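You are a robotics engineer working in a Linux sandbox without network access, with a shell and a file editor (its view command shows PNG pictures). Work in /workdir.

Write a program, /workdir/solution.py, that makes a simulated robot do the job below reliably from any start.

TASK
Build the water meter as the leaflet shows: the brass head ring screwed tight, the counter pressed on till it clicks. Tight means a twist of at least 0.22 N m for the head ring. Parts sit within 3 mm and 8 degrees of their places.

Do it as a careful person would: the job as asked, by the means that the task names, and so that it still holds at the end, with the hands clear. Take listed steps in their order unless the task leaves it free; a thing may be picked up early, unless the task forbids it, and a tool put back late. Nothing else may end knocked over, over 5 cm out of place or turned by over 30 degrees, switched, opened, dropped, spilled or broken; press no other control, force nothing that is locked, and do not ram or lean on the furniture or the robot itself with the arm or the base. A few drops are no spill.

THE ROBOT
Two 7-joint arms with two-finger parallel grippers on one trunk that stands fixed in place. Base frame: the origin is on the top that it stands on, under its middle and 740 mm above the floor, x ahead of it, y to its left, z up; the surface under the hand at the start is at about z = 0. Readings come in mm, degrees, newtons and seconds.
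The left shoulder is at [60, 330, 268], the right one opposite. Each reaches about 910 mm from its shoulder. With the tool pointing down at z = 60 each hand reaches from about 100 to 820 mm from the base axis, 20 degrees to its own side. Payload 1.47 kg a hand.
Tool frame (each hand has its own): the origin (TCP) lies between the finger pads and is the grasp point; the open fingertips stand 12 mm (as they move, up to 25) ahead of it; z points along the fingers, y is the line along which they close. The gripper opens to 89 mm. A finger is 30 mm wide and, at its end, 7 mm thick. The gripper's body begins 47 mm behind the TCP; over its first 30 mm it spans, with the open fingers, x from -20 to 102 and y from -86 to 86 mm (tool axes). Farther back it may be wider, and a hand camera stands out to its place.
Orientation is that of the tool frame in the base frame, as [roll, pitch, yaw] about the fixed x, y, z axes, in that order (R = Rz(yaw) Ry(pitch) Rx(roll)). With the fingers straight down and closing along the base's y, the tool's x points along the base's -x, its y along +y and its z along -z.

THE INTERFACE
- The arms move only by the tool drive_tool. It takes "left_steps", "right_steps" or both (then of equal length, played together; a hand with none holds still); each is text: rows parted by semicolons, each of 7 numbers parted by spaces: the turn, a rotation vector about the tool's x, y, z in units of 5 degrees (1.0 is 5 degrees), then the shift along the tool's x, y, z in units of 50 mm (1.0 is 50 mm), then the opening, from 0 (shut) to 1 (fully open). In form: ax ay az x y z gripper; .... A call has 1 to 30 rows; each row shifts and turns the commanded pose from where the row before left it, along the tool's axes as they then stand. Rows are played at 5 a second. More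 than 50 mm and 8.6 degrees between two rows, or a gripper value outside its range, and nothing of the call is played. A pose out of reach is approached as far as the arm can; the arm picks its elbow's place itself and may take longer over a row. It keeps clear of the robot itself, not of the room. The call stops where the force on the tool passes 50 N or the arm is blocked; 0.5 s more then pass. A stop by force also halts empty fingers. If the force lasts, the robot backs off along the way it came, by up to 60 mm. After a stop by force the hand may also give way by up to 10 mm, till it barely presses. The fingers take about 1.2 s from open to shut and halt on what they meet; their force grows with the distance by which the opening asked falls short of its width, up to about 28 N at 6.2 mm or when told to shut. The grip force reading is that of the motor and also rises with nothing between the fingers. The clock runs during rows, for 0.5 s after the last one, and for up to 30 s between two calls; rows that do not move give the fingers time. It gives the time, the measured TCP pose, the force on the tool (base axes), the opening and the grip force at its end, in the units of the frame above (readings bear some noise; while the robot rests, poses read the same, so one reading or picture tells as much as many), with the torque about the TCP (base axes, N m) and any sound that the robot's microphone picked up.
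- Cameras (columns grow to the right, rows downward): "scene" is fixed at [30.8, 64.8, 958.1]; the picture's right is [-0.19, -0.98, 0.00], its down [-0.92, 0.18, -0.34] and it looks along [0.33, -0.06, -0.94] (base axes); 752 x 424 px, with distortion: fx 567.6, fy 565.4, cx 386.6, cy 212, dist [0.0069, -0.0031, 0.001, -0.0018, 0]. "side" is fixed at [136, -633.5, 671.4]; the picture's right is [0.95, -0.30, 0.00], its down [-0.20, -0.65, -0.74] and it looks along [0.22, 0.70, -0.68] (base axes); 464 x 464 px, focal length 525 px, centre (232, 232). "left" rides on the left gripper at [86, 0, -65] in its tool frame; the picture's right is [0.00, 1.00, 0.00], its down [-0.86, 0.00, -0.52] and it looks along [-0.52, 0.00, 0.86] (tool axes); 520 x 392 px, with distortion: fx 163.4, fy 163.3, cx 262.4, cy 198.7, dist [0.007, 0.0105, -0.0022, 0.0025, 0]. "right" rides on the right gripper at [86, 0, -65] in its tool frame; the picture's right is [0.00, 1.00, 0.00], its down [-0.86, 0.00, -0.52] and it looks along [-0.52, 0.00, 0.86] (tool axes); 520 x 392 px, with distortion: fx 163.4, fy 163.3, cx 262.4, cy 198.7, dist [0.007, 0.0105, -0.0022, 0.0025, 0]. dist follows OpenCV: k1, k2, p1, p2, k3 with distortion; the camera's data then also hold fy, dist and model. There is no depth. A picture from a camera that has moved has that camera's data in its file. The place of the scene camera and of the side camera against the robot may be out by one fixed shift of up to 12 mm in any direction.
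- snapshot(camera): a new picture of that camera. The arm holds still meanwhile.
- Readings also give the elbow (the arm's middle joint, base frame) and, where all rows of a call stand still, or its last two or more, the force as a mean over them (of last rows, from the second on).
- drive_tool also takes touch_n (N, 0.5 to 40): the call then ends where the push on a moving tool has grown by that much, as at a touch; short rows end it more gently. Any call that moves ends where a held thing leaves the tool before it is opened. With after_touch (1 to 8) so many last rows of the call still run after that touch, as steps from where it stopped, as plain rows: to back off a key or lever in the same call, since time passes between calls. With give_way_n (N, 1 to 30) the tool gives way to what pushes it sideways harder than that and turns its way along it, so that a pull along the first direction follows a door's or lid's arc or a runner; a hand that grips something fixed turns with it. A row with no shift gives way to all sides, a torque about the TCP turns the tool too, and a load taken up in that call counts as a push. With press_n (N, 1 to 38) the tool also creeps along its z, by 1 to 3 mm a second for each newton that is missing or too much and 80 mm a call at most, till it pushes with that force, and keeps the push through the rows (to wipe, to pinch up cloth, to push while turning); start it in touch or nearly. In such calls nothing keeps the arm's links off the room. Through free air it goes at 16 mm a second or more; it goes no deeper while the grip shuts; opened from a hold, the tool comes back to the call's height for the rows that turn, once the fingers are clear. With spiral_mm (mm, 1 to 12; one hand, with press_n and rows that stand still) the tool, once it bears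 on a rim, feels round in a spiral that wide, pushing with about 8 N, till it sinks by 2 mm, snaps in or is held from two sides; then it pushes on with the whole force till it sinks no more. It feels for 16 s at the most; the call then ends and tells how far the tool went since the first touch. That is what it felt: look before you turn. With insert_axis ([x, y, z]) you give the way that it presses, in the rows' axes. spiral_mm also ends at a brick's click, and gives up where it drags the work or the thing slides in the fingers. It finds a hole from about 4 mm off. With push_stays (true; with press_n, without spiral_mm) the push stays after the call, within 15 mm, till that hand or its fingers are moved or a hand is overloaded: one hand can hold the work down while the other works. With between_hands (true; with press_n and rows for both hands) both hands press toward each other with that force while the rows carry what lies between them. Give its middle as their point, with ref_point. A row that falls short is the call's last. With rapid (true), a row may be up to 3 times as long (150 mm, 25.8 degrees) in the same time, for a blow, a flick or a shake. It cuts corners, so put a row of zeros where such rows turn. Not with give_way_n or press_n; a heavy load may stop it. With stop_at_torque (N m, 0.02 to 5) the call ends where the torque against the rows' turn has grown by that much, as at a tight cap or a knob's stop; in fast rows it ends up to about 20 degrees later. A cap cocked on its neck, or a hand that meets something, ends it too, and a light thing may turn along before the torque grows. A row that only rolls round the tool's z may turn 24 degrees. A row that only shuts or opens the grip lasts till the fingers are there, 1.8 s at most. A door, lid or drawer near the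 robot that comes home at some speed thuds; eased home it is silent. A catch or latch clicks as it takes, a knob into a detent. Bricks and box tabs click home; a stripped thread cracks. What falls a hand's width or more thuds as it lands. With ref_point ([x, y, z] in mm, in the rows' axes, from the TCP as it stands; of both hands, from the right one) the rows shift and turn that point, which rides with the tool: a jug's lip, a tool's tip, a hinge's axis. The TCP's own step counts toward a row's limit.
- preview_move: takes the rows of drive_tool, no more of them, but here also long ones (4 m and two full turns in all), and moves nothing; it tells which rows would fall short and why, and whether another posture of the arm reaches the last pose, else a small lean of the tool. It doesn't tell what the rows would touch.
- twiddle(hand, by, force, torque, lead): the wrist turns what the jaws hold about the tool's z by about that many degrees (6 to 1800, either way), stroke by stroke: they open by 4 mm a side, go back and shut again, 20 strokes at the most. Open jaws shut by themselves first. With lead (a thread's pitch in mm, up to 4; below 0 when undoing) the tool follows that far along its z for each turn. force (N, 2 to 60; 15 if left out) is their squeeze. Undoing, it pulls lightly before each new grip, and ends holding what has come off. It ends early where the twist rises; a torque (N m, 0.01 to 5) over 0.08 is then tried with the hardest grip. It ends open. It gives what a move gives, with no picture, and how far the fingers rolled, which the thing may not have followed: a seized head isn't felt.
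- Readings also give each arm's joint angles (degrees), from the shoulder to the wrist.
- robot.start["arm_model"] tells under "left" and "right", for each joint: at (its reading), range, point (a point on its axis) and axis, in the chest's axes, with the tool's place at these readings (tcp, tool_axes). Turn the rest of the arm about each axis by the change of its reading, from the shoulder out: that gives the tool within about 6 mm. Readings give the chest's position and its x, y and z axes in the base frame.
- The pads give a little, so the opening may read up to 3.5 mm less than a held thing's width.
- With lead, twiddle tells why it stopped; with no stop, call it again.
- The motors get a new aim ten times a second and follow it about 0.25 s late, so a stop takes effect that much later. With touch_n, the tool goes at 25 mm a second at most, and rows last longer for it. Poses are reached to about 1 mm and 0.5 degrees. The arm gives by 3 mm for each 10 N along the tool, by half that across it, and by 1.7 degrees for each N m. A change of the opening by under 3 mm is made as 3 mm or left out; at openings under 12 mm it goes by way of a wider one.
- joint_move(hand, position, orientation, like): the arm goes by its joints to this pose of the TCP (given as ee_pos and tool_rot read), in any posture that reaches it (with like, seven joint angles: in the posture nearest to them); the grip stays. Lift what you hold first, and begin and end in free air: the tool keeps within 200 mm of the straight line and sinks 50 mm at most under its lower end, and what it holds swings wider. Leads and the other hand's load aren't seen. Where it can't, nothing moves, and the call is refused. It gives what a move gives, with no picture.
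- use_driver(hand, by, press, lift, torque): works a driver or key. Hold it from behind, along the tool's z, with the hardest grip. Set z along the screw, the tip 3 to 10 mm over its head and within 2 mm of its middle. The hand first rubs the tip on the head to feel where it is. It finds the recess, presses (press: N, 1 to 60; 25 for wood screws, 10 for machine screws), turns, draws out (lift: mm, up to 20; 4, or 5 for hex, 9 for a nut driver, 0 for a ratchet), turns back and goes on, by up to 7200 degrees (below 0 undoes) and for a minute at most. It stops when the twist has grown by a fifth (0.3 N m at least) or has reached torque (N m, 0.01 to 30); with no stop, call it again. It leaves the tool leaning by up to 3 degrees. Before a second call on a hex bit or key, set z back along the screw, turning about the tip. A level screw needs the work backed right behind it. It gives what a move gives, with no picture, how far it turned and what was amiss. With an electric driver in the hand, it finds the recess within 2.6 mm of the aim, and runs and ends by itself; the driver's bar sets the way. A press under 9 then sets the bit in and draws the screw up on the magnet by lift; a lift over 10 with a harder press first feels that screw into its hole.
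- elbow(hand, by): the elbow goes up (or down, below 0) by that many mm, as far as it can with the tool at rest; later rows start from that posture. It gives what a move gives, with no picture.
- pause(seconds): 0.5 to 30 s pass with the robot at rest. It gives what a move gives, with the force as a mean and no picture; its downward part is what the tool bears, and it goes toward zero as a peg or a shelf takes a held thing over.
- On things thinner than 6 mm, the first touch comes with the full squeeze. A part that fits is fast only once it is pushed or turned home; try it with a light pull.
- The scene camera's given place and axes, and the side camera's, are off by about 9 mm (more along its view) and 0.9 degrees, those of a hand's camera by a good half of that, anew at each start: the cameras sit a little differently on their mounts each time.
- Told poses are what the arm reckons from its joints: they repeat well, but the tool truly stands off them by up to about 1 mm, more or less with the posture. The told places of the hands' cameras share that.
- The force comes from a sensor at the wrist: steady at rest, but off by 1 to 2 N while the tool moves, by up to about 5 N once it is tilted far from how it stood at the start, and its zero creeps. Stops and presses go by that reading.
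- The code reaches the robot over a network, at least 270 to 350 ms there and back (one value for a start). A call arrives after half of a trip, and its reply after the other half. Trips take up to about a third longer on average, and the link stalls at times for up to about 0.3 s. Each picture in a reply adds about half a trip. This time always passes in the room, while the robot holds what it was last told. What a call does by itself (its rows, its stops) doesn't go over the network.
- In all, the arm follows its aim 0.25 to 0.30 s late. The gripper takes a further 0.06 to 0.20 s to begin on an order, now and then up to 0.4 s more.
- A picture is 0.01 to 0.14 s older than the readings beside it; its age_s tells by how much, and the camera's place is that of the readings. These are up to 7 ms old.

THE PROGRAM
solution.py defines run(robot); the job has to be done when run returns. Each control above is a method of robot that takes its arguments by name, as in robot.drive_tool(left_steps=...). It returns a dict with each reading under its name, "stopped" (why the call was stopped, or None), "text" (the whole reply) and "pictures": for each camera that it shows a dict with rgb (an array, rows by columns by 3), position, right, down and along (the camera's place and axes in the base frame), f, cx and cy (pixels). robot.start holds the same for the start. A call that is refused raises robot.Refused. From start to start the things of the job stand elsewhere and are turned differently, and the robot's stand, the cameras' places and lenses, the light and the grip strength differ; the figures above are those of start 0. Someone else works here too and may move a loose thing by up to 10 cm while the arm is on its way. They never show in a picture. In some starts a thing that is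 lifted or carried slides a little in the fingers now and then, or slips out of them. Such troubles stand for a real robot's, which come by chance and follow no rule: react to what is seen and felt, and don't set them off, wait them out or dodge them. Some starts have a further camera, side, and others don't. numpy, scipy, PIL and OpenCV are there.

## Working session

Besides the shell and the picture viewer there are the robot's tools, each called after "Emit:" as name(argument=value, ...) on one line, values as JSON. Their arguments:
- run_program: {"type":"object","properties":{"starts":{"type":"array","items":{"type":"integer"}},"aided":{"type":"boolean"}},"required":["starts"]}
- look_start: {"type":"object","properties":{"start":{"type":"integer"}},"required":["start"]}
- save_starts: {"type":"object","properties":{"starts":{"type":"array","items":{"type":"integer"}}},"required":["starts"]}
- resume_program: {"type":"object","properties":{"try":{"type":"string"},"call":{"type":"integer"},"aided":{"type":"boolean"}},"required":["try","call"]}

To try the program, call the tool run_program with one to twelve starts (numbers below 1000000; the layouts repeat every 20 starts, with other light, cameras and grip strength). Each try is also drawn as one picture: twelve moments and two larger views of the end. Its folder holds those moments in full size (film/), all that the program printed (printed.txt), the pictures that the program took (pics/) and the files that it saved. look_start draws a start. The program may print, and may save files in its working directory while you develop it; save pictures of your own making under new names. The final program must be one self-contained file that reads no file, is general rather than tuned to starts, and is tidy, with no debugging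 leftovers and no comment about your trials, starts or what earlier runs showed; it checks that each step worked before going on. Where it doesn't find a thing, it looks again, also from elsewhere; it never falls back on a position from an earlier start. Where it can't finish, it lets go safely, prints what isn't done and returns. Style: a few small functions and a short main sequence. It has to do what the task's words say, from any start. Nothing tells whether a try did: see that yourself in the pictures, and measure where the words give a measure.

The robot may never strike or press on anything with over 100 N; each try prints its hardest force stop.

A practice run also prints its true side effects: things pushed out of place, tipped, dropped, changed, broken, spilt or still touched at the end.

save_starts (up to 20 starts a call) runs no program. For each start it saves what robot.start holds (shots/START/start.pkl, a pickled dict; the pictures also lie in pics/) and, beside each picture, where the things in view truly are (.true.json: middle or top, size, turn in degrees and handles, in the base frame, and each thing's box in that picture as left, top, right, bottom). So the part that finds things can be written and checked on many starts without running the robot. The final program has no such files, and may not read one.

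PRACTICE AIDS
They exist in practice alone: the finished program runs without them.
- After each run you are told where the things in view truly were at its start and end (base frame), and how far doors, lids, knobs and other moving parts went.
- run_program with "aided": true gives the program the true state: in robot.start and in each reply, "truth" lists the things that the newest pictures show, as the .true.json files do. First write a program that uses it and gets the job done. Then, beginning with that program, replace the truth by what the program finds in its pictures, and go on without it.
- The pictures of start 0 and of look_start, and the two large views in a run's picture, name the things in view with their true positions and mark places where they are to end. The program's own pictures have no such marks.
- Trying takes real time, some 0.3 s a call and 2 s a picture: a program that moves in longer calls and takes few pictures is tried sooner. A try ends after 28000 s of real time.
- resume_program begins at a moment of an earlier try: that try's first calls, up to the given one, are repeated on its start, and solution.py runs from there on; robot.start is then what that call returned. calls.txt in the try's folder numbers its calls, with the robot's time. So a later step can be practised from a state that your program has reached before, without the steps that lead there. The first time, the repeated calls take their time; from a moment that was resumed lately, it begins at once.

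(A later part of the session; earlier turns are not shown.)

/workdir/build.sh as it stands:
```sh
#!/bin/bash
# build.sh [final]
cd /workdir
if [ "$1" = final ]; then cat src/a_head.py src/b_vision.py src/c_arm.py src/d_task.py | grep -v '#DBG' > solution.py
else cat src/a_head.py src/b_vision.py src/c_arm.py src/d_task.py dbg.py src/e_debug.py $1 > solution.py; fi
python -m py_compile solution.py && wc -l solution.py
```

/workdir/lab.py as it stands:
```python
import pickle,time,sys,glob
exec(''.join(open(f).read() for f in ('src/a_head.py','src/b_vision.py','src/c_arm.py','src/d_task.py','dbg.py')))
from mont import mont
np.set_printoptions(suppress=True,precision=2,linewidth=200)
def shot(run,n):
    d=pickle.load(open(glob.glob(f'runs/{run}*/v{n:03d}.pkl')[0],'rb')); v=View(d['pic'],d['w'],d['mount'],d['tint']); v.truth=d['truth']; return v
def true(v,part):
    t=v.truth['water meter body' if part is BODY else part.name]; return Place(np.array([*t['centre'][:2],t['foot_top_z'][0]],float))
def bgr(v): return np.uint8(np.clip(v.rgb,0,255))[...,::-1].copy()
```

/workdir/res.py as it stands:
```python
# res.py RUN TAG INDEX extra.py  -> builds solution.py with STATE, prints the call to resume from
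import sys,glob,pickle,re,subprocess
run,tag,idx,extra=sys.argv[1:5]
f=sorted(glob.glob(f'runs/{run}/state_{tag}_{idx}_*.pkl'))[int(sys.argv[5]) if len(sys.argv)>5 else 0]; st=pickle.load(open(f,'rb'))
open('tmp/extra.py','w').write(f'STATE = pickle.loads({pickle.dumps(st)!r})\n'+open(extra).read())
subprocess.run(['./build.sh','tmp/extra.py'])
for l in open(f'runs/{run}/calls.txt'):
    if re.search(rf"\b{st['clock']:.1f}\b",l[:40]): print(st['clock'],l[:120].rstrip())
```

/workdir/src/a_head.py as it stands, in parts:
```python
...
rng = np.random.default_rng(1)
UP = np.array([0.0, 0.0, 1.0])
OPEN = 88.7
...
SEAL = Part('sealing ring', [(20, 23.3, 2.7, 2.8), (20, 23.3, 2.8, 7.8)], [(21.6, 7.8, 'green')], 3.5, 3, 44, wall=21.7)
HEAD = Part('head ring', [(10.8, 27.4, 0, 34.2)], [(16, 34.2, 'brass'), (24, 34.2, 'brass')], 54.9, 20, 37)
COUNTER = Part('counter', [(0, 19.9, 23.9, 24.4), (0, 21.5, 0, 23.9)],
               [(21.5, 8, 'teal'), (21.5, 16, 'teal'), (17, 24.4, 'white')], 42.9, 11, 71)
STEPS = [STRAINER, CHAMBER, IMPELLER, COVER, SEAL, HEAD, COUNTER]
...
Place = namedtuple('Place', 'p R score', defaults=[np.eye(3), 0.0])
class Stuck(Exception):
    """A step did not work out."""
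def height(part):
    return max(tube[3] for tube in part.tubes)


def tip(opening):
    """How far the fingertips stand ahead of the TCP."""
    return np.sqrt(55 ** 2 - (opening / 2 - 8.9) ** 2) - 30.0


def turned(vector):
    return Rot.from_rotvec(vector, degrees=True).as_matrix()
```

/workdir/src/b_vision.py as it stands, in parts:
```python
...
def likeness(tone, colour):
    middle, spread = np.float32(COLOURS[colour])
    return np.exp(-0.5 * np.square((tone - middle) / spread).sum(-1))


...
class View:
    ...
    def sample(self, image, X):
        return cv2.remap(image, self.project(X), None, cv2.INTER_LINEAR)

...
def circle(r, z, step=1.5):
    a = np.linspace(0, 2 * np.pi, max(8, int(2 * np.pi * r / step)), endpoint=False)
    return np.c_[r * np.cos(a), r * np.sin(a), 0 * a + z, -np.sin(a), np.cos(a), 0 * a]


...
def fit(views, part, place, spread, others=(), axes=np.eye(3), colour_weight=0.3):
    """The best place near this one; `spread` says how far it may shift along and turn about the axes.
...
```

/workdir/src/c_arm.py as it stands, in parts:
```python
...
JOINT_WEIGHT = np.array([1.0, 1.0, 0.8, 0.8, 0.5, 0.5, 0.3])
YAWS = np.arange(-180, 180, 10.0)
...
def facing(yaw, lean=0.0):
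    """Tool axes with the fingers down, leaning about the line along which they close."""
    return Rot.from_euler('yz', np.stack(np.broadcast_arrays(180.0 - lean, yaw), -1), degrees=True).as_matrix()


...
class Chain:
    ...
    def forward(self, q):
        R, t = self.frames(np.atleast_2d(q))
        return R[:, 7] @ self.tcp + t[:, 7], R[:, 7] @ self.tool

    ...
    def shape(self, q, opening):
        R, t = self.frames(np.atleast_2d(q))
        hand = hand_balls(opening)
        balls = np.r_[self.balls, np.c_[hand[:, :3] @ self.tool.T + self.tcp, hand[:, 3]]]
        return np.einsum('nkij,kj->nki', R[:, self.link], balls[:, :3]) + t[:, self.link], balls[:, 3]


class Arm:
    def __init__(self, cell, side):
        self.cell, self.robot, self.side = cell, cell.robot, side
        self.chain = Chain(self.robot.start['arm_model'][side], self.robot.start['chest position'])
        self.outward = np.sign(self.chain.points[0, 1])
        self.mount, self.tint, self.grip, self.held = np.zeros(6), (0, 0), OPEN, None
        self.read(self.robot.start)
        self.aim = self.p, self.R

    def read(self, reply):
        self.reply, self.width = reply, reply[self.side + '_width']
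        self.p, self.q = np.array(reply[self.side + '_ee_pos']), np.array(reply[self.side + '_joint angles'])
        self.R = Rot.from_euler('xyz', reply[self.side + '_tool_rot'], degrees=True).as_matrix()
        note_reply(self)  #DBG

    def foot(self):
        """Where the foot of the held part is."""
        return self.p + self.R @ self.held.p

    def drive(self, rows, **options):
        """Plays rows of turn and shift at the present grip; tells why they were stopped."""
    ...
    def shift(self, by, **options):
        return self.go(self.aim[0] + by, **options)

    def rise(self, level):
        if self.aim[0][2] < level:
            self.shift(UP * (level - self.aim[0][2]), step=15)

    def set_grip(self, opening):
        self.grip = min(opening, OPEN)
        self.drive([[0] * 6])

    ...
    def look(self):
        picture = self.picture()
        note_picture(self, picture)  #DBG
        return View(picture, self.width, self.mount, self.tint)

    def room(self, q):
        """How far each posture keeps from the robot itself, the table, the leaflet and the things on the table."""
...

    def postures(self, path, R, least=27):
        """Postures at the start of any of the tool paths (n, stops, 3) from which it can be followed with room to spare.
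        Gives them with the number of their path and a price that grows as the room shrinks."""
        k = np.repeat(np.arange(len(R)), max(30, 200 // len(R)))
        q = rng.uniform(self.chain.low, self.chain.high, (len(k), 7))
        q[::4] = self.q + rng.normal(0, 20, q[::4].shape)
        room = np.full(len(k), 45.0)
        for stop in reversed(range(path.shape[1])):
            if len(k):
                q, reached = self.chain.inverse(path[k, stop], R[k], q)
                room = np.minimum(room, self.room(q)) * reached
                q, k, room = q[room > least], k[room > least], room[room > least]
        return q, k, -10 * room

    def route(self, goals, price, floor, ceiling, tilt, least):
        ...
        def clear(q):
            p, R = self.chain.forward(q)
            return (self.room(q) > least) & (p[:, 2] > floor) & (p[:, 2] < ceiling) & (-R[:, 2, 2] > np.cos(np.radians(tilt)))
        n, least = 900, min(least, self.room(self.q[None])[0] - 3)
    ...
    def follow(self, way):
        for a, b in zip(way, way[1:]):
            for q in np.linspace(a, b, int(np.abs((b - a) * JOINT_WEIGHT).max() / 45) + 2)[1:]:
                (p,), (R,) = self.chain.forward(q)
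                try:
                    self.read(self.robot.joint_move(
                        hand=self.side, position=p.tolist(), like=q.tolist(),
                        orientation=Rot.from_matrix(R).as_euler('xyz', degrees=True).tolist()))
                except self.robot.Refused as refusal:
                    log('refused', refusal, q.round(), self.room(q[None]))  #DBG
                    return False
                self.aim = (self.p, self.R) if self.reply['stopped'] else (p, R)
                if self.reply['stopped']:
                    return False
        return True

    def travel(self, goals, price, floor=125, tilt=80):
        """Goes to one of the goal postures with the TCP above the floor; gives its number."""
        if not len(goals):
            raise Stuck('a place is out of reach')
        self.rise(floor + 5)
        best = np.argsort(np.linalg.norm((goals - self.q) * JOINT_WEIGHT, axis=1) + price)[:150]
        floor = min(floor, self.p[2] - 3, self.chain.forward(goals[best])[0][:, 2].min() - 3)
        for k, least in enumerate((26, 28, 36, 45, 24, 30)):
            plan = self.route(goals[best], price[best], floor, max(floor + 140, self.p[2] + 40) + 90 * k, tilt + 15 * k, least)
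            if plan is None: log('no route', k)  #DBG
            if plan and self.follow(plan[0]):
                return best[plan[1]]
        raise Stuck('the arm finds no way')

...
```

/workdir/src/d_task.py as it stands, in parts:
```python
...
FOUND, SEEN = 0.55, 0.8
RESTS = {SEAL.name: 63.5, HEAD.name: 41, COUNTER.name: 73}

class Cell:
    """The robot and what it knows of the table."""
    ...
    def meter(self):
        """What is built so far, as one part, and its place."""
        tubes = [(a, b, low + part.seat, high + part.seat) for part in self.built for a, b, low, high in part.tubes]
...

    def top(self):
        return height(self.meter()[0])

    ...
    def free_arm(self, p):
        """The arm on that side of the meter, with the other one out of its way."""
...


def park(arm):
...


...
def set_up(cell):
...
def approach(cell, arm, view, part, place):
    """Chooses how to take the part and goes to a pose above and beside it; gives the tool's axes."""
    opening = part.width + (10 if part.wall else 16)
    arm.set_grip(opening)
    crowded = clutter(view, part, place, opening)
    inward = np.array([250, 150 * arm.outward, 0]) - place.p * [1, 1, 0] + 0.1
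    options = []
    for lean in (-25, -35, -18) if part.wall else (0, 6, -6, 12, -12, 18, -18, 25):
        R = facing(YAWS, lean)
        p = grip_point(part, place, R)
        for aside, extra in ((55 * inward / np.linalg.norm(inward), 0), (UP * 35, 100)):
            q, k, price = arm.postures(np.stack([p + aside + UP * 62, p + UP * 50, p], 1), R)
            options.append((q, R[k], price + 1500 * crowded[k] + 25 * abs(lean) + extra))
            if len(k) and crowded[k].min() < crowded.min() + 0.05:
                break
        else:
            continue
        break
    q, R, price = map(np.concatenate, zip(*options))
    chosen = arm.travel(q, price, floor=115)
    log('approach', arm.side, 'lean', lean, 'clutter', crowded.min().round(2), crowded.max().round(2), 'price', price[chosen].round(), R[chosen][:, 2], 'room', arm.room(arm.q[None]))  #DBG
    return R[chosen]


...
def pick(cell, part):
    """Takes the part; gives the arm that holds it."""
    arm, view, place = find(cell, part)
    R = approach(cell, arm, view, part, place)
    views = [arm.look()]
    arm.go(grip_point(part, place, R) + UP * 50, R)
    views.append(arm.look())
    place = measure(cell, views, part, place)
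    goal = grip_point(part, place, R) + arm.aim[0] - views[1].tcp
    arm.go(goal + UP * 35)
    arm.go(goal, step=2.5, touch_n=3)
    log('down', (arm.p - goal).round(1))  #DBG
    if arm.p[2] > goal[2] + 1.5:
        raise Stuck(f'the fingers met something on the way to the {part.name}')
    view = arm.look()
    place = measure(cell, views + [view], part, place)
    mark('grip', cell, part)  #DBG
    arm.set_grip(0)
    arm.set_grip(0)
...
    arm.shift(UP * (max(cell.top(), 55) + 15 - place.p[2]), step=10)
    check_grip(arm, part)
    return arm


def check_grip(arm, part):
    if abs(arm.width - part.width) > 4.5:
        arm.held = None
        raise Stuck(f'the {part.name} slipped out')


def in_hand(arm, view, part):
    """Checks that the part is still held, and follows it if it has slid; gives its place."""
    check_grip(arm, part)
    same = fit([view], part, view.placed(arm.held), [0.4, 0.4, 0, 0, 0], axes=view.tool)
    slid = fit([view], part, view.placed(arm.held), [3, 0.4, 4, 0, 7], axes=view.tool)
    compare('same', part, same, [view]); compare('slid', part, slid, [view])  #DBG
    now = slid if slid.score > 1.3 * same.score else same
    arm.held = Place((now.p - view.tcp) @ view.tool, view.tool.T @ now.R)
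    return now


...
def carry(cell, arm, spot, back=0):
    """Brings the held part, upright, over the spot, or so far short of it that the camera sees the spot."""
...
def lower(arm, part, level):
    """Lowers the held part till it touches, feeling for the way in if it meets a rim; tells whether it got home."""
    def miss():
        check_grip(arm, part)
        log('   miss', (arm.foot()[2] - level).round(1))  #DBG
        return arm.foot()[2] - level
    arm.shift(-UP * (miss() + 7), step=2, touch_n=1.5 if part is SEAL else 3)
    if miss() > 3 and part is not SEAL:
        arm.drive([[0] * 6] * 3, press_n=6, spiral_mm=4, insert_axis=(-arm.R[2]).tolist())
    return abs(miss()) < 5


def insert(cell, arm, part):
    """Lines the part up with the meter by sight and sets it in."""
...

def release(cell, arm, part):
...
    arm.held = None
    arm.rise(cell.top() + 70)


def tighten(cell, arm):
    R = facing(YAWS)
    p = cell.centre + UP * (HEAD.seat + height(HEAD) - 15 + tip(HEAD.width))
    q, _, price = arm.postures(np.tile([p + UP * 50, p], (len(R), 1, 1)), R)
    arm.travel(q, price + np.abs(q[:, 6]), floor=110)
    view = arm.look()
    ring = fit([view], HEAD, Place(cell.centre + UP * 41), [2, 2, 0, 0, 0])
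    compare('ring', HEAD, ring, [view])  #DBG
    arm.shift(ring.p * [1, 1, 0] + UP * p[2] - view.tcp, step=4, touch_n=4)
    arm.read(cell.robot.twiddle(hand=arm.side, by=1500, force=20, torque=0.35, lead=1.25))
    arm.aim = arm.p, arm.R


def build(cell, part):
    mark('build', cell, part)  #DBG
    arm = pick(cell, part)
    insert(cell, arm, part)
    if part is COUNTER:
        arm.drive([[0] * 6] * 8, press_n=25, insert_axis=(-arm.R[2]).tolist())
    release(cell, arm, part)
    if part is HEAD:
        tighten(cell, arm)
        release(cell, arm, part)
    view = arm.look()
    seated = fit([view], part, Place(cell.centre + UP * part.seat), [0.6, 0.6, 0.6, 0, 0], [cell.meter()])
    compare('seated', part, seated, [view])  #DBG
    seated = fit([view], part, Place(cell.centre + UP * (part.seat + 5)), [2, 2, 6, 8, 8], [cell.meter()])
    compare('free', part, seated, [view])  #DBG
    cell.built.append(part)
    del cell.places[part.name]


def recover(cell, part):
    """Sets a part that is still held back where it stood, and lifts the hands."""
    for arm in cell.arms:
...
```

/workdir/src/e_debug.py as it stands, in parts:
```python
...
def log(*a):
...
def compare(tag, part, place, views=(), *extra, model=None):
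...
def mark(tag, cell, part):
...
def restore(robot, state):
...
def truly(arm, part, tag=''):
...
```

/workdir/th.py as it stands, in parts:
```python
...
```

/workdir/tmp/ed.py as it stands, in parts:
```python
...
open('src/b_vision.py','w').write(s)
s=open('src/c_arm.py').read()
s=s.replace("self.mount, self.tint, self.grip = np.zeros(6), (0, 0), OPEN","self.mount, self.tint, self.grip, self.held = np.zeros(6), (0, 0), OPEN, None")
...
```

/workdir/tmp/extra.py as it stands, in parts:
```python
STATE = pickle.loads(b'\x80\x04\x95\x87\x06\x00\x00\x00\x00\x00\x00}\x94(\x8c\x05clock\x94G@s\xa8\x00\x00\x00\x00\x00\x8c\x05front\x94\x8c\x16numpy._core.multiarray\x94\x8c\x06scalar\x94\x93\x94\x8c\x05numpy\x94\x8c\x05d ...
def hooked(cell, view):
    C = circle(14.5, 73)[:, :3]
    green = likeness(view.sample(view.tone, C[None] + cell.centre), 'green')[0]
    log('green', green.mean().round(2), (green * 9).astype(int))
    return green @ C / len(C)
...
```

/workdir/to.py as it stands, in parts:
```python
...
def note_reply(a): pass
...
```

```bash
cd /workdir && grep -n -v -E "survey|mount" runs/033_start5/log.txt | sed -E 's/ +/ /g' | cut -c1-330 | grep -A22 "mark build sealing" | head -50; head -20 runs/005_start4/printed.txt | cut -c1-400; echo; grep -v -E "survey|mount" runs/033_start11/log.txt | tail -32 | sed -E 's/ +/ /g' | cut -c1-250
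```

```text
102:== mark build sealing ring 402.8
103:v033 find sealing r q 2.46 p [ 160.4 -327.8 3. ] t 0 err [-0.6 0.2 -2.1] tt 0
104:approach right lean 18 clutter 0.52 1.08 price 887.0 [-0.31 -0. -0.95] room [63.4]
105:v035 level sealing r q 2.47 p [ 161.6 -328. 4.9] t 0 err [ 0.6 -0. -0.2] tt 0 [2.61 2.35] 0.98
106: * 452.5 right [ 165.5 -328.4 30.2] w 56.7 F [0.5, 0.4, 0.1] "stopped in row 18 (right hand): touch
107:down [ 0.9 -0.1 -3.6]
108:v036 level sealing r q 2.14 p [ 161.3 -328.1 4.7] t 0 err [ 0.3 -0.1 -0.4] tt 0 [2.6 2.34 1.33] 1.01
109:== mark grip sealing ring 454.9
110: * 466.4 right [ 255.5 -202.8 85.4] w 21.7 F [-0.3, -1.0, 2.8] 'stopped (right hand): the force on the tool passed its limit at 54 N (the readings are from after the stop)
111:v037 seal sealing r q 0.00 p [266.5 -33.7 98.4] t 0 err [-0.5 -1.7 0.3] tt 15
112:v037 meter body q 1.09 p [266.1 -72.6 0. ] t 0 err [-0.9 -1.6 0. ] tt 0
113:== mark lower sealing ring 472.2
114: miss 4.8
115: miss -7.4
116: miss -7.4
117:v038 seal sealing r q 0.00 p [271.8 -35.8 98.9] t 0 err [-1.2 -1.8 -0.2] tt 15
118:v038 meter body q 1.08 p [266. -72.6 0. ] t 0 err [-1. -1.6 0. ] tt 0
119:== mark lower sealing ring 482.1
120: miss 4.5
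121: miss -6.8
122: miss -6.8
123:v039 seal sealing r q 0.00 p [277.8 -37.5 98.3] t 0 err [-1.2 -1.5 0.2] tt 15
124:v039 meter body q 1.00 p [266.1 -72.6 0. ] t 0 err [-0.9 -1.6 0. ] tt 0
--
137:== mark build sealing ring 525.8
138:v041 find sealing r q 0.02 p [ 160.3 -343.1 4.7] t 0 err [-181.7 -63.1 -4.4] tt 170
141:v042 find sealing r q 1.52 p [ 340.1 -280.3 3. ] t 0 err [-1.9 -0.3 -6.1] tt 170
142:approach right lean 0 clutter 0.53 0.8 price 373.0 [-0. -0. -1.] room [89.7]
143:v044 level sealing r q 2.13 p [ 341.2 -281.5 6.1] t 0 err [-0.8 -1.5 -3. ] tt 170 [2. 2.06] 1.13
144: * 606.7 right [ 341.6 -281.3 26.2] w 56.7 F [0.3, 0.3, 0.6] "stopped in row 18 (right hand): touch
145:down [-0.3 0.5 -4.7]
146:v045 level sealing r q 1.85 p [ 341.2 -281.6 6. ] t 0 err [-0.8 -1.6 -3.1] tt 170 [2.55 2.5 2.04] 1.22
147:v045 tilted sealing r q 2.25 p [ 342.3 -281. 8.9] t 10 err [-0.3 -0.8 -0.2] tt 170
148:== mark grip sealing ring 609.2
149:v046 seal sealing r q 0.00 p [235.4 -47.5 98.2] t 10 err [0.9 0. 2. ] tt 169
150:v046 meter body q 1.18 p [267.1 -71.3 0. ] t 0 err [ 0.1 -0.3 0. ] tt 0
151:v047 seal sealing r q 0.00 p [236. -46.5 99. ] t 10 err [ 0.4 -0. 1.8] tt 169
152:v047 meter body q 1.17 p [266.8 -71.5 0. ] t 0 err [-0.2 -0.5 0. ] tt 0
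153:v048 seal sealing r q 0.00 p [235.1 -46.5 99.1] t 10 err [0.5 0. 1.9] tt 169
154:v048 meter body q 1.15 p [266.9 -71.2 0. ] t 0 err [-0.1 -0.2 0. ] tt 0
155:v049 seal sealing r q 0.00 p [235.1 -46.5 99.1] t 10 err [0.5 0. 1.9] tt 169
156:v049 meter body q 1.15 p [266.9 -71.1 0. ] t 0 err [-0.1 -0.1 0. ] tt 0
157:STUCK the sealing ring does not go in
158: * 656.4 right [ 342.7 -281.1 35.1] w 21.7 F [-0.2, -0.5, 0.9] "stopped in row 5 (right hand): touch
159:== mark build sealing ring 660.5
160:v050 find sealing r q 1.95 p [ 340.4 -281.8 8.9] t 0 err [-0.6 -0.8 -1.2] tt 167
161:approach right lean 0 clutter 0.26 0.78 price -59.0 [ 0. 0. -1.] room [82.96]
162:v052 level sealing r q 2.11 p [ 340.5 -281.2 8. ] t 0 err [-0.5 -0.2 -2.1] tt 167 [1.83 1.85] 1.11
163: * 679.3 right [ 341.5 -280.5 26.6] w 55.2 F [0.2, 0.2, 1.1] "stopped in row 18 (right hand): touch
164:down [-0.3 -0.2 -5.8]
{'stopped': None, 'text': 'every row is in reach', 'every row is in reach': '', 'truth': [{'name': 'water meter body', 'centre': [267.0, -13.0, 22.0], 'size': [170.0, 110.0, 44.0], 'yaw': -165.0, 'tilt': 0, 'foot_top_z': [0.0, 44.0]}, {'name': 'strainer basket', 'centre': [181.0, 300.0, 22.0], 'size': [37.0, 37.0, 33.0], 'yaw': 56.0, 'tilt': 0, 'foot_top_z': [5.0, 38.0]}, {'name': 'measuring chamb
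right [150, -196] 0 right hand would fall short: row 2 (row 2: joint 2, 4 at its end (1 is at the shoulder); short by 42.0 mm and 0.0 degrees; another posture of the arm reaches the last pose)
right [150, -196] 90 right hand would fall short: row 2 (row 2: joint 2, 4 at its end (1 is at the shoulder); short by 42.0 mm and 0.0 degrees; another posture of the arm reaches the last pose)
right [150, -196] -90 right hand would fall short: row 2 (row 2: joint 2, 4 at its end (1 is at the shoulder); short by 42.0 mm and 0.0 degrees; another posture of the arm reaches the last pose)
right [150, -196] 180 right hand would fall short: row 1, 2 (row 1: joint 2, 7 at its end (1 is at the shoulder); short by 121.0 mm and 78.0 degrees; another posture of the arm reaches the last pose)
right [36, -222] 0 right hand would fall short: row 1, 2 (row 1: the arm would meet the robot's body; short by 182.0 mm and 0.0 degrees; no clear posture reaches the last pose from here)
right [36, -222] 90 right hand would fall short: row 1, 2 (row 1: the arm would meet the robot's body; short by 197.0 mm and 49.0 degrees; no clear posture reaches the last pose from here)
right [36, -222] -90 right hand would fall short: row 1, 2 (row 1: the arm would meet the robot's body; short by 186.0 mm and 46.0 degrees; no clear posture reaches the last pose from here; it does with the tool turned by [-11.0, -11.0, 0.0] degrees about the base axes)
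right [36, -222] 180 right hand would fall short: row 1, 2 (row 1: the arm would meet the robot's body; short by 186.0 mm and 92.0 degrees; no clear posture reaches the last pose from here)
left [36, -222] 0 left hand would fall short: row 1, 2 (row 1: the arm would meet the other arm; short by 48.0 mm and 0.0 degrees; no clear posture reaches the last pose from here)
left [36, -222] 90 left hand would fall short: row 1, 2 (row 1: the arm would meet the other arm; short by 90.0 mm and 12.0 degrees; no clear posture reaches the last pose from here)
left [36, -222] -90 left hand would fall short: row 1, 2 (row 1: the arm would meet the other arm; short by 36.0 mm and 5.0 degrees; no clear posture reaches the last pose from here; it does with the tool turned by [-11.0, -11.0, 0.0] degrees about the base axes)
left [36, -222] 180 left hand would fall short: row 1, 2 (row 1: the arm would meet the robot's body; short by 71.0 mm and 19.0 degrees; no clear posture reaches the last pose from here)
left [62, 460] 0 left hand would fall short: row 1, 2 (row 1: the arm would meet the robot's body; short by 163.0 mm and 0.0 degrees; no clear posture reaches the last pose from here; it does with the tool turned by [-30.0, 0.0, 0.0] degrees about the base axes)
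left [62, 460] 90 left hand would fall short: row 1, 2 (row 1: the arm would meet the robot's body; short by 170.0 mm and 44.0 degrees; no clear posture reaches the last pose from here; it does with the tool turned by [-21.0, -21.0, 0.0] degrees about the base axes)
left [62, 460] -90 left hand would fall short: row 1, 2 (row 1: the arm would meet the robot's body; short by 163.0 mm and 42.0 degrees; another posture of the arm reaches the last pose)
left [62, 460] 180 left hand would fall short: row 1, 2 (row 1: the arm would meet the robot's body; short by 163.0 mm and 84.0 degrees; no clear posture reaches the last pose from here; it does with the tool turned by [-21.0, -21.0, 0.0] degrees about the base axes)
right [56, -421] 0 right hand would fall short: row 1, 2 (row 1: the arm would meet the robot's body; short by 186.0 mm and 0.0 degrees; no clear posture reaches the last pose from here)
right [56, -421] 90 right hand would fall short: row 1, 2 (row 1: the arm would meet the robot's body; short by 167.0 mm and 44.0 degrees; no clear posture reaches the last pose from here; it does with the tool turned by [21.0, 21.0, 0.0] degrees about the base axes)
right [56, -421] -90 right hand would fall short: row 1, 2 (row 1: the arm would meet the robot's body; short by 155.0 mm and 41.0 degrees; no clear posture reaches the last pose from here)

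 miss 21.3
 * 420.0 right [288.5 11.5 84.2] w 54.1 F [-0.3, -0.2, 1.2] 'stopped in row 3 (right hand): it sank and bears again, or is held from two sides
 miss 7.5
v041 same head ring q 2.49 p [280.5 -28.8 98.3] t 1 err [-1.6 -0.7 0.4] tt 0
v041 slid head ring q 2.75 p [280.5 -29.5 97.6] t 1 err [-1.6 -1.4 -0.3] tt 0
v041 meter body q 0.83 p [287.7 9.7 0. ] t 0 err [-2.3 0.7 0. ] tt 0
== mark lower head ring 428.3
 miss 46.5
 * 432.5 right [287.7 10.4 93.8] w 54.1 F [-0.2, -0.1, -1.5] "stopped in row 17 (right hand): touch
 miss 17.1
 miss 3.5
v042 ring head ring q 1.65 p [288.1 11.7 41. ] t 0 err [-1.9 1.7 -1.9] tt 5
 * 531.1 right [289.7 8.8 71.9] w 68.9 F [-0.1, 0.4, 0.0] {'fingers rolled': 1090.0, 'strokes': 7}
v043 seated head ring q 2.21 p [289.3 8.3 37. ] t 0 err [-0.7 -0.7 -0.9] tt 0
v043 free head ring q 2.17 p [289. 8.2 36.9] t 1 err [-0.8 -0.8 -1. ] tt 0
== mark build counter 535.5
v044 find counter q 1.98 p [ 361.9 -235.9 3. ] t 0 err [-1.1 -1.9 -1.8] tt 0
approach right lean 0 clutter 0.23 0.83 price -103.0 [ 0. 0. -1.] room [88.75]
v046 level counter q 2.54 p [ 363.3 -233.3 4.8] t 0 err [ 0.3 0.7 -0. ] tt 0 [2.59 2.7 ] 1.01
down [-0.1 0.1 0.3]
v047 level counter q 2.34 p [ 363.2 -233.4 5.4] t 0 err [0.2 0.6 0.6] tt 0 [2.54 2.63 2.09] 1.01
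== mark grip counter 560.1
v048 same counter q 2.40 p [247.8 2.7 98.3] t 0 err [-2.2 -0.3 0.5] tt 0
v048 slid counter q 2.41 p [247.9 2.8 98.3] t 0 err [-2.1 -0.2 0.5] tt 0
v048 meter body q 1.54 p [289.3 9.3 0. ] t 0 err [-0.7 0.3 0. ] tt 0
== mark lower counter 575.5
 miss 14.9
 * 578.3 right [289.1 9.1 109.7] w 42.4 F [-0.1, 0.2, 1.1] "stopped in row 10 (right hand): touch
 miss -0.2
 miss -0.2
v049 seated counter q 2.17 p [287.8 9.3 71.1] t 0 err [-3.2 -0.7 -1.7] tt 0
v049 free counter q 2.28 p [289. 9.4 72.4] t 0 err [-2.1 -0.5 -0.4] tt 0
```

```bash
cd /workdir && python - <<'E'
def sub(f,a,b):
    s=open(f).read(); assert s.count(a)==1,(f,a,s.count(a)); open(f,'w').write(s.replace(a,b))
f='src/c_arm.py'
sub(f,"""    def rise(self, level):
        if self.aim[0][2] < level:
            self.shift(UP * (level - self.aim[0][2]), step=15)
""","""    def inward(self, p):
        \"\"\"The level direction from p to where this arm moves most freely.\"\"\"
        way = np.array([300.1 - p[0], 150 * self.outward - p[1], 0])
        return way / np.linalg.norm(way)

    def rise(self, level, step=15):
        \"\"\"Goes up to the level, and steps aside where the robot's own body is in the way.\"\"\"
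        for _ in range(5):
            if self.aim[0][2] > level - 1 or self.shift(UP * (level - self.aim[0][2]), step=step):
                return
            log('rise short', self.p, self.reply['text'][:200])  #DBG
            self.shift(self.inward(self.p) * 25 + UP * 10, step=step)
        raise Stuck('the hand cannot rise')
""")
sub(f,"""    def postures(self, path, R, least=27):""","""    def aloft(self, q):
        \"\"\"In which postures the fingertips and what they hold pass over everything on the table.\"\"\"
        points = [(x, y * (self.width / 2 + 7), tip(self.width)) for x in (-15, 15) for y in (-1, 1)]
        if self.held:
            points += list(circle(27, 0, 20)[:, :3] @ self.held.R.T + self.held.p)
        p, R = self.chain.forward(q)
        X = points @ R.transpose(0, 2, 1) + p[:, None]
        over_meter = np.linalg.norm((X - self.cell.centre)[..., :2], axis=-1) < 50
        return (X[..., 2] > np.maximum(57, over_meter * (self.cell.top() + 6))).all(1)

    def postures(self, path, R, least=27):""")
sub(f,"""            return (self.room(q) > least) & (p[:, 2] > floor) & (p[:, 2] < ceiling) & (-R[:, 2, 2] > np.cos(np.radians(tilt)))""",
"""            return ((self.room(q) > least) & self.aloft(q) & (p[:, 2] > floor) & (p[:, 2] < ceiling)
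                    & (-R[:, 2, 2] > np.cos(np.radians(tilt))))""")
sub(f,"""        for a, b in zip(way, way[1:]):
            for q in np.linspace(a, b, int(np.abs((b - a) * JOINT_WEIGHT).max() / 45) + 2)[1:]:
                (p,), (R,) = self.chain.forward(q)
                try:
                    self.read(self.robot.joint_move(
                        hand=self.side, position=p.tolist(), like=q.tolist(),
                        orientation=Rot.from_matrix(R).as_euler('xyz', degrees=True).tolist()))
                except self.robot.Refused as refusal:
                    log('refused', refusal, q.round(), self.room(q[None]))  #DBG
                    return False
                self.aim = (self.p, self.R) if self.reply['stopped'] else (p, R)
                if self.reply['stopped']:
                    return False
        return True
""","""        \"\"\"Goes along the way in short joint moves, leaving out a refused stop within a leg; tells whether it got through.\"\"\"
        for a, b in zip(way, way[1:]):
            for q in np.linspace(a, b, int(np.abs((b - a) * JOINT_WEIGHT).max() / 45) + 2)[1:]:
                (p,), (R,) = self.chain.forward(q)
                try:
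                    self.read(self.robot.joint_move(
                        hand=self.side, position=p.tolist(), like=q.tolist(),
                        orientation=Rot.from_matrix(R).as_euler('xyz', degrees=True).tolist()))
                except self.robot.Refused:
                    log('refused', q.round(), self.room(q[None]), np.allclose(q, b))  #DBG
                    if np.allclose(q, b):
                        return False
                    continue
                self.aim = (self.p, self.R) if self.reply['stopped'] else (p, R)
                if self.reply['stopped']:
                    return False
        return True
""")
sub(f,"""        if not len(goals):
            raise Stuck('a place is out of reach')
        self.rise(floor + 5)
        best = np.argsort(np.linalg.norm((goals - self.q) * JOINT_WEIGHT, axis=1) + price)[:150]
        floor = min(floor, self.p[2] - 3, self.chain.forward(goals[best])[0][:, 2].min() - 3)
        for k, least in enumerate((26, 28, 36, 45, 24, 30)):
            plan""","""        usable = np.flatnonzero(self.aloft(goals)) if len(goals) else []
        if not len(usable):
            raise Stuck('a place is out of reach')
        self.rise(floor + 5)
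        for k, least in enumerate((26, 28, 36, 45, 24, 30)):
            some = rng.permutation(usable)[:1 + len(usable) // 2] if k else usable
            best = some[np.argsort(np.linalg.norm((goals[some] - self.q) * JOINT_WEIGHT, axis=1) + price[some])[:150]]
            floor = min(floor, self.chain.forward(goals[best])[0][:, 2].min() - 3)
            plan""")
sub(f,"""        note_reply(self)  #DBG""","""        self.sounds += str(reply.get('heard') or '')
        note_reply(self)  #DBG""")
sub(f,"self.mount, self.tint, self.grip, self.held = np.zeros(6), (0, 0), OPEN, None","self.mount, self.tint, self.grip, self.held, self.sounds = np.zeros(6), (0, 0), OPEN, None, ''")

f='src/d_task.py'
s=open(f).read()
s=s.replace("RESTS = {SEAL.name: 63.5,","RESTS = {SEAL.name: 67,")
s=s.replace("""    inward = np.array([250, 150 * arm.outward, 0]) - place.p * [1, 1, 0] + 0.1
""","").replace("(55 * inward / np.linalg.norm(inward), 0)","(55 * arm.inward(place.p), 0)")
s=s.replace("""    arm.held = Place((place.p - view.tcp) @ view.tool * [1, 0, 1] + [0, part.wall, 0], view.tool.T @ place.R)
    arm.shift(UP * (max(cell.top(), 55) + 15 - place.p[2]), step=10)
""","""    x, _, z = place.R[:, 2] @ view.tool
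    arm.held = Place((place.p - view.tcp) @ view.tool * [1, 0, 1] + [0, part.wall, 0], turned([0, np.degrees(np.arctan2(x, z)), 0]))
    arm.rise(arm.p[2] + max(cell.top(), 55) + 15 - place.p[2], step=10)
""")
s=s.replace("if abs(arm.width - part.width) > 4.5:","if not max(part.width - 4.5, 1) < arm.width < part.width + 4.5:")
s=s.replace("[0.4, 0.4, 0, 0, 0], axes=view.tool)","[0.7, 0.7, 0, 0, 0])")
s=s.replace("touch_n=1.5 if part is SEAL else 3)","touch_n=3)").replace("if miss() > 3 and part is not SEAL:","if miss() > 3:")
s=s[:s.index('def release(')]+'''def release(cell, arm, part):
    truly(arm, part, 'release')  #DBG
    arm.set_grip(part.width + (4 if part.wall else 12))
    arm.held = None
    arm.rise(cell.top() + 70)


def seated(cell, arm, part):
    """Looks down on the meter and tells whether the part is in its place."""
    arm.shift(-arm.R[:, 0] * [40, 40, 0])
    view = arm.look()
    place = fit([view], part, Place(cell.centre + UP * part.seat), [1, 1, 1.5, 0, 0], [cell.meter()], colour_weight=1)
    over_flange = likeness(view.sample(view.tone, circle(14.5, 73)[None, :, :3] + place.p * [1, 1, 0]), 'green').mean()
    compare('seated', part, place, [view], 'green', over_flange.round(2))  #DBG
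    return place.score > 0.3 and over_flange < 0.08


def hover(cell, arm, low):
    """Brings the empty hand upright over the meter, with its wrist free to roll, so that it can come down to `low`."""
    R = facing(YAWS)
    q, _, price = arm.postures(np.tile(cell.centre + UP * [[[cell.top() + 75], [low]]], (len(R), 1, 1)), R)
    arm.travel(q, price + np.abs(q[:, 6]))


def tighten(cell, arm):
    """Screws the head ring down until the twist has risen."""
    level = HEAD.seat + height(HEAD) - 15 + tip(HEAD.width)
    arm.set_grip(HEAD.width + 12)
    hover(cell, arm, level)
    view = arm.look()
    ring = fit([view], HEAD, Place(cell.centre + UP * RESTS[HEAD.name]), [2, 2, 1, 0, 0])
    compare('ring', HEAD, ring, [view])  #DBG
    if not arm.shift(ring.p * [1, 1, 0] + UP * level - view.tcp, step=4, touch_n=4):
        raise Stuck('the fingers do not get round the head ring')
    for _ in range(3):
        arm.read(cell.robot.twiddle(hand=arm.side, by=1500, force=20, torque=0.35, lead=1.25))
        log(arm.reply['text'].split('clock')[0][:400], [k for k in arm.reply if 'left' not in k and 'right' not in k])  #DBG
        arm.aim = arm.p, arm.R
        if 'twist' in (arm.reply['stopped'] or ''):
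            return release(cell, arm, HEAD)
    raise Stuck('the head ring does not get tight')


def click(cell, arm):
    """Presses on the middle of the counter with the shut fingers until it clicks."""
    level = RESTS[COUNTER.name] + height(COUNTER) + tip(0)
    arm.set_grip(0)
    hover(cell, arm, level)
    view = arm.look()
    counter = fit([view], COUNTER, Place(cell.centre + UP * RESTS[COUNTER.name]), [2, 2, 1, 0, 0])
    compare('counter', COUNTER, counter, [view])  #DBG
    arm.shift((counter.p - view.tcp) * [1, 1, 0])
    arm.shift(UP * (level - 6 - arm.p[2]), step=3, touch_n=3)
    for force in (24, 31, 38):
        if 'snap' not in arm.sounds:
            arm.drive([[0] * 6] * 6, press_n=force)
            log('pressed', force, arm.p, arm.reply[arm.side + '_ft_force'], arm.reply['text'].split('clock')[0][:300])  #DBG
    arm.aim = arm.p, arm.R
    arm.rise(cell.top() + 90)
    truly(arm, COUNTER, 'clicked')  #DBG
    if 'snap' not in arm.sounds:
        raise Stuck('the counter does not click')


def build(cell, part, again):
    """Puts one part on the meter, unless an earlier go has left it there, and fastens it."""
    mark('build', cell, part)  #DBG
    if again:
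        arm = cell.free_arm(cell.places[part.name].p)
        hover(cell, arm, cell.top() + 75)
    if not (again and seated(cell, arm, part)):
        arm = pick(cell, part)
        arm.sounds = ''
        insert(cell, arm, part)
        release(cell, arm, part)
        if not seated(cell, arm, part):
            raise Stuck(f'the {part.name} does not sit in its place')
    mark('fasten', cell, part)  #DBG
    if part is HEAD:
        tighten(cell, arm)
    if part is COUNTER:
        click(cell, arm)
    cell.built.append(part)
    del cell.places[part.name]


def recover(cell, part):
    """Sets a part that is still held back where it stood, and lifts the hands."""
    for arm in cell.arms:
        if arm.held:
            carry(cell, arm, cell.places[part.name].p)
            arm.shift(cell.places[part.name].p - UP * 10 - arm.foot(), step=2.5, touch_n=3)
            release(cell, arm, part)
        arm.rise(cell.top() + 70)


def run(robot):
    cell = Cell(robot)
    set_up(cell)
    go_on(cell)


def go_on(cell):
    for part in STEPS[len(cell.built) - 1:]:
        for attempt in range(5):
            try:
                build(cell, part, attempt > 0)
                break
            except Stuck as trouble:
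                log('STUCK', trouble)  #DBG
                recover(cell, part)
        else:
            return
    for arm in cell.arms:
        park(arm)
'''
open(f,'w').write(s)
E
cat > x1.py <<'E'
def run(robot):
    go_on(restore(robot, STATE))
E
python res.py 033_start5 build 4 x1.py
```

```text
958 solution.py
402.8 224 402.8 s pause
```

Emit:
resume_program(try="033_start5", call=225, aided=true)

```text
start 5: the program ran to its end; ended at 587 s after 99 calls; force stops 0; side effects: none; picture: runs/048_start5/film.png
truly, at the start (base frame, mm): water meter body middle [267.0, -72.0, 22.0], turned -34.0 degrees; strainer basket middle [129.0, 239.0, 17.0], turned -65.0 degrees; measuring chamber middle [281.0, 209.0, 26.0], turned -171.0 degrees; impeller middle [227.0, 238.0, 29.0], turned -73.0 degrees; chamber cover middle [312.0, 134.0, 18.0], turned 110.0 degrees; sealing ring middle [161.0, -328.0, 9.0], turned -107.0 degrees; head ring middle [242.0, -224.0, 22.0], turned 109.0 degrees; counter middle [279.0, -381.0, 17.0], turned 77.0 degrees; water meter leaflet middle [553.0, -119.0, 133.0], turned -94.0 degrees; meter insert tray middle [286.0, 162.0, 6.0], turned -89.0 degrees; meter head tray middle [241.0, -313.0, 6.0], turned -93.0 degrees
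truly, at the end (base frame, mm): water meter body middle [267.0, -72.0, 22.0], turned -34.0 degrees; strainer basket middle [267.0, -72.0, 37.0], turned 146.0 degrees; measuring chamber middle [266.0, -72.0, 42.0], turned -116.0 degrees; impeller middle [266.0, -72.0, 50.0], turned -74.0 degrees; chamber cover middle [266.0, -73.0, 70.0], turned -180.0 degrees; sealing ring middle [161.0, -328.0, 9.0], turned -107.0 degrees; head ring middle [242.0, -224.0, 22.0], turned 109.0 degrees; counter middle [279.0, -381.0, 17.0], turned 77.0 degrees; meter head tray middle [241.0, -313.0, 6.0], turned -93.0 degrees; meter insert tray middle [286.0, 162.0, 6.0], turned -89.0 degrees; water meter leaflet middle [553.0, -119.0, 133.0], turned -94.0 degrees
```

```bash
cd /workdir && grep -v -E "mark|down|slid" runs/048*/log.txt | sed -E 's/ +/ /g' | cut -c1-420
```

```text
v001 find sealing r q 2.45 p [ 160.7 -327.6 3. ] t 0 err [-0.3 0.4 -2.1] tt 0
approach right lean -25 clutter 0.58 1.66 price 1267.0 [-0.21 -0.37 -0.91] room [58.38]
v003 level sealing r q 2.21 p [ 161. -328.2 4.6] t 0 err [-0. -0.2 -0.5] tt 0 [2.31 2.18] 1.01
STUCK the fingers met something on the way to the sealing ring
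v004 seated sealing r q 0.08 p [266.4 -71.7 40.8] t 0 err [105.4 256.3 35.7] tt 0 green 0.0
v005 find sealing r q 2.32 p [ 160.6 -327.9 3. ] t 0 err [-0.4 0.1 -2.1] tt 0
approach right lean -25 clutter 0.59 1.64 price 1208.0 [-0.14 -0.4 -0.91] room [59.89]
v007 level sealing r q 2.28 p [ 160.9 -328.2 4. ] t 0 err [-0.1 -0.2 -1.1] tt 0 [2.4 2.21] 1.01
STUCK the fingers met something on the way to the sealing ring
v008 seated sealing r q 0.06 p [266.4 -70.4 39.6] t 0 err [105.4 257.6 34.5] tt 0 green 0.0
v009 find sealing r q 2.31 p [ 161.2 -328.3 4. ] t 0 err [ 0.2 -0.3 -1.1] tt 0
approach right lean -25 clutter 0.62 1.59 price 1244.0 [-0.14 -0.4 -0.91] room [57.98]
v011 level sealing r q 2.28 p [ 160.8 -328.4 5.4] t 0 err [-0.2 -0.4 0.3] tt 0 [2.4 2.28] 1.01
STUCK the fingers met something on the way to the sealing ring
v012 seated sealing r q 0.06 p [266.3 -70.9 39.9] t 0 err [105.3 257.1 34.8] tt 0 green 0.0
v013 find sealing r q 2.36 p [ 160.2 -327.8 3. ] t 0 err [-0.8 0.2 -2.1] tt 0
approach right lean -35 clutter 0.59 1.71 price 1278.0 [-0.14 -0.4 -0.91] room [59.48]
v015 level sealing r q 2.37 p [ 160.9 -328.3 4.4] t 0 err [-0.1 -0.3 -0.7] tt 0 [2.45 2.37] 1.01
STUCK the fingers met something on the way to the sealing ring
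v016 seated sealing r q 0.06 p [266.3 -70.6 39.7] t 0 err [105.3 257.4 34.6] tt 0 green 0.0
v017 find sealing r q 2.37 p [ 161.4 -327.8 4.4] t 0 err [ 0.4 0.2 -0.7] tt 0
approach right lean -25 clutter 0.57 1.78 price 1226.0 [-0.14 -0.4 -0.91] room [57.18]
v019 level sealing r q 2.31 p [ 161. -328.3 5.4] t 0 err [-0. -0.3 0.3] tt 0 [2.44 2.22] 1.01
STUCK the fingers met something on the way to the sealing ring
```

```bash
cd /workdir && grep -E "down" runs/048*/log.txt; python - <<'E'
exec(open('lab.py').read())
for n in (2,3,6,7):
    v=shot('048',n); print(v.tcp, v.tool.round(2).T.ravel())
E
sed -n 228,245p runs/048_start5/calls.txt | cut -c1-200; H=200 python th.py 048_start5 1 2 3 7
```

```text
down [ 0.5 -0.1 16.9]
down [-0.1 -0.3 22.4]
down [ 0.1 -0.  20.3]
down [ 0.1 -0.3 21.6]
down [-0.8  0.9 20.4]
[ 212.27 -295.12   98.02] [-0.45 -0.79  0.42 -0.87  0.5   0.   -0.21 -0.37 -0.91]
[ 177.98 -338.3    85.86] [-0.45 -0.79  0.42 -0.87  0.5   0.   -0.21 -0.37 -0.91]
[ 213.82 -292.6    97.52] [-0.31 -0.85  0.42 -0.94  0.34  0.   -0.15 -0.4  -0.91]
[ 179.91 -336.31   85.82] [-0.31 -0.85  0.42 -0.94  0.34  0.   -0.15 -0.4  -0.91]
228 406.4 s joint_move
229 408.4 s joint_move
230 409.7 s joint_move
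231 413.2 s joint_move
232 414.6 s pause
233 414.8 s snapshot
234 417.9 s drive_tool
235 420.1 s joint_move
236 421.6 s joint_move
237 423.9 s joint_move
238 425.7 s joint_move
239 428.4 s joint_move
240 431.1 s joint_move
241 433.5 s joint_move
242 434.9 s pause
243 435.3 s snapshot
244 437.0 s drive_tool
245 438.4 s pause
```

View /workdir/tmp/a.png

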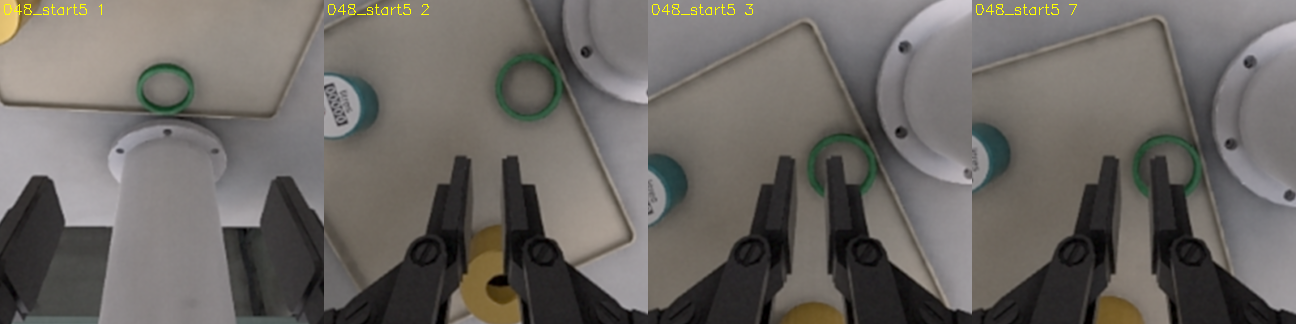

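```bash
cd /workdir && cat > x2.py <<'E'
def run(robot):
    cell = restore(robot, STATE); arm = cell.arms[1]; arm.aim = arm.p, arm.R; arm.grip = 13.5
    for k in range(6):
        row = [0,0,0,*(np.array([0,0,-(50-8*k)]) @ arm.R / 50), 13.5/OPEN]
        log(robot.preview_move(right_steps=' '.join(f'{v:.4f}' for v in row))['text'])
        arm.shift(-UP*8)
        q = arm.q[None]; (X, r), kk = arm.chain.shape(q, arm.width), arm.chain.link
        D = np.linalg.norm(X[0][:, None] - X[0][None], axis=2) - r[:, None] - r[None]
        log(arm.p, arm.q, arm.room(q), {(a,b): round(D[np.ix_(kk==a, kk==b)].min()) for a in (0,1,2,3,4) for b in (5,6,7) if b-a>2}, arm.reply['text'].split('clock')[0][:200])
    log(arm.chain.low, arm.chain.high)
E
python res.py 048_start5 build 4 x2.py
```

```text
966 solution.py
400.1 225 400.1 s snapshot
```

Emit:
resume_program(try="048_start5", call=246, aided=true)

```text
start 5: the program ran to its end; ended at 448 s after 12 calls; force stops 0; side effects: none; picture: runs/049_start5/film.png
truly, at the start (base frame, mm): water meter body middle [267.0, -72.0, 22.0], turned -34.0 degrees; strainer basket middle [129.0, 239.0, 17.0], turned -65.0 degrees; measuring chamber middle [281.0, 209.0, 26.0], turned -171.0 degrees; impeller middle [227.0, 238.0, 29.0], turned -73.0 degrees; chamber cover middle [312.0, 134.0, 18.0], turned 110.0 degrees; sealing ring middle [161.0, -328.0, 9.0], turned -107.0 degrees; head ring middle [242.0, -224.0, 22.0], turned 109.0 degrees; counter middle [279.0, -381.0, 17.0], turned 77.0 degrees; water meter leaflet middle [553.0, -119.0, 133.0], turned -94.0 degrees; meter insert tray middle [286.0, 162.0, 6.0], turned -89.0 degrees; meter head tray middle [241.0, -313.0, 6.0], turned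 -93.0 degrees
truly, at the end (base frame, mm): water meter body middle [267.0, -72.0, 22.0], turned -34.0 degrees; strainer basket middle [267.0, -72.0, 37.0], turned 146.0 degrees; measuring chamber middle [266.0, -72.0, 42.0], turned -116.0 degrees; chamber cover middle [266.0, -73.0, 70.0], turned -180.0 degrees; sealing ring middle [161.0, -328.0, 9.0], turned -107.0 degrees; head ring middle [242.0, -224.0, 22.0], turned 109.0 degrees; counter middle [279.0, -381.0, 17.0], turned 77.0 degrees; meter head tray middle [241.0, -313.0, 6.0], turned -93.0 degrees; meter insert tray middle [286.0, 162.0, 6.0], turned -89.0 degrees; water meter leaflet middle [553.0, -119.0, 133.0], turned -94.0 degrees
```

```bash
cd /workdir && cat runs/049*/log.txt | sed -E 's/ +/ /g' | cut -c1-420
```

```text
right hand would fall short: row 1 (row 1: the arm would meet the robot's body; short by 19.0 mm and 0.0 degrees; no clear posture reaches the last pose from here; it does with the tool turned by [-13.0, 8.0, 0.0] degrees about the base axes)
[ 179.8 -339.5 77.6] [-11. 1.6 41.5 157.3 161.5 -45.3 -13.5] [33.56] {(0, 5): 187, (0, 6): 70, (0, 7): 38, (1, 5): 159, (1, 6): 70, (1, 7): 34, (2, 5): 73, (2, 6): 59, (2, 7): 69, (3, 6): 156, (3, 7): 230, (4, 7): 179} 
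right hand would fall short: row 1 (row 1: the arm would meet the robot's body; short by 20.0 mm and 0.0 degrees; no clear posture reaches the last pose from here; it does with the tool turned by [-13.0, 8.0, 0.0] degrees about the base axes)
[ 179.7 -338.5 69.2] [-10.1 4.1 41.8 157.4 159.5 -44.1 -10. ] [32.97] {(0, 5): 182, (0, 6): 69, (0, 7): 37, (1, 5): 156, (1, 6): 70, (1, 7): 33, (2, 5): 72, (2, 6): 62, (2, 7): 75, (3, 6): 157, (3, 7): 235, (4, 7): 181} 
right hand would fall short: row 1 (row 1: the arm would meet the robot's body; short by 20.0 mm and 0.0 degrees; no clear posture reaches the last pose from here; it does with the tool turned by [-13.0, 8.0, 0.0] degrees about the base axes)
[ 179.1 -338.7 60.7] [ -9.2 6.4 41.8 157.8 157.3 -42.7 -6.6] [32.92] {(0, 5): 175, (0, 6): 66, (0, 7): 35, (1, 5): 152, (1, 6): 69, (1, 7): 33, (2, 5): 68, (2, 6): 64, (2, 7): 82, (3, 6): 157, (3, 7): 240, (4, 7): 184} 
right hand would fall short: row 1 (row 1: the arm would meet the robot's body; short by 19.0 mm and 0.0 degrees; no clear posture reaches the last pose from here; it does with the tool turned by [-13.0, 8.0, 0.0] degrees about the base axes)
[ 179.2 -338.6 54.2] [-12.7 8.9 46.3 158. 154.4 -42.1 -2.5] [34.23] {(0, 5): 169, (0, 6): 65, (0, 7): 34, (1, 5): 148, (1, 6): 70, (1, 7): 35, (2, 5): 59, (2, 6): 60, (2, 7): 85, (3, 6): 157, (3, 7): 243, (4, 7): 185} 
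right hand would fall short: row 1 (row 1: the arm would meet the robot's body; short by 18.0 mm and 0.0 degrees; no clear posture reaches the last pose from here; it does with the tool turned by [-13.0, 7.0, 0.0] degrees about the base axes)
[ 179.4 -338.7 54.3] [-12.7 8.8 46.3 158. 154.4 -42.1 -2.5] [34.43] {(0, 5): 169, (0, 6): 65, (0, 7): 34, (1, 5): 148, (1, 6): 70, (1, 7): 35, (2, 5): 59, (2, 6): 60, (2, 7): 85, (3, 6): 157, (3, 7): 243, (4, 7): 185} 
right hand would fall short: row 1 (row 1: the arm would meet the robot's body; short by 10.0 mm and 0.0 degrees; no clear posture reaches the last pose from here; it does with the tool turned by [-13.0, 7.0, 0.0] degrees about the base axes)
[ 179.4 -338.7 54.3] [-12.7 8.8 46.3 158. 154.4 -42.1 -2.5] [34.43] {(0, 5): 169, (0, 6): 65, (0, 7): 34, (1, 5): 148, (1, 6): 70, (1, 7): 35, (2, 5): 59, (2, 6): 60, (2, 7): 85, (3, 6): 157, (3, 7): 243, (4, 7): 185} 
[-175. -116. -175. -3. -175. -95. -175.] [175. 118. 175. 181. 175. 178. 175.]
```

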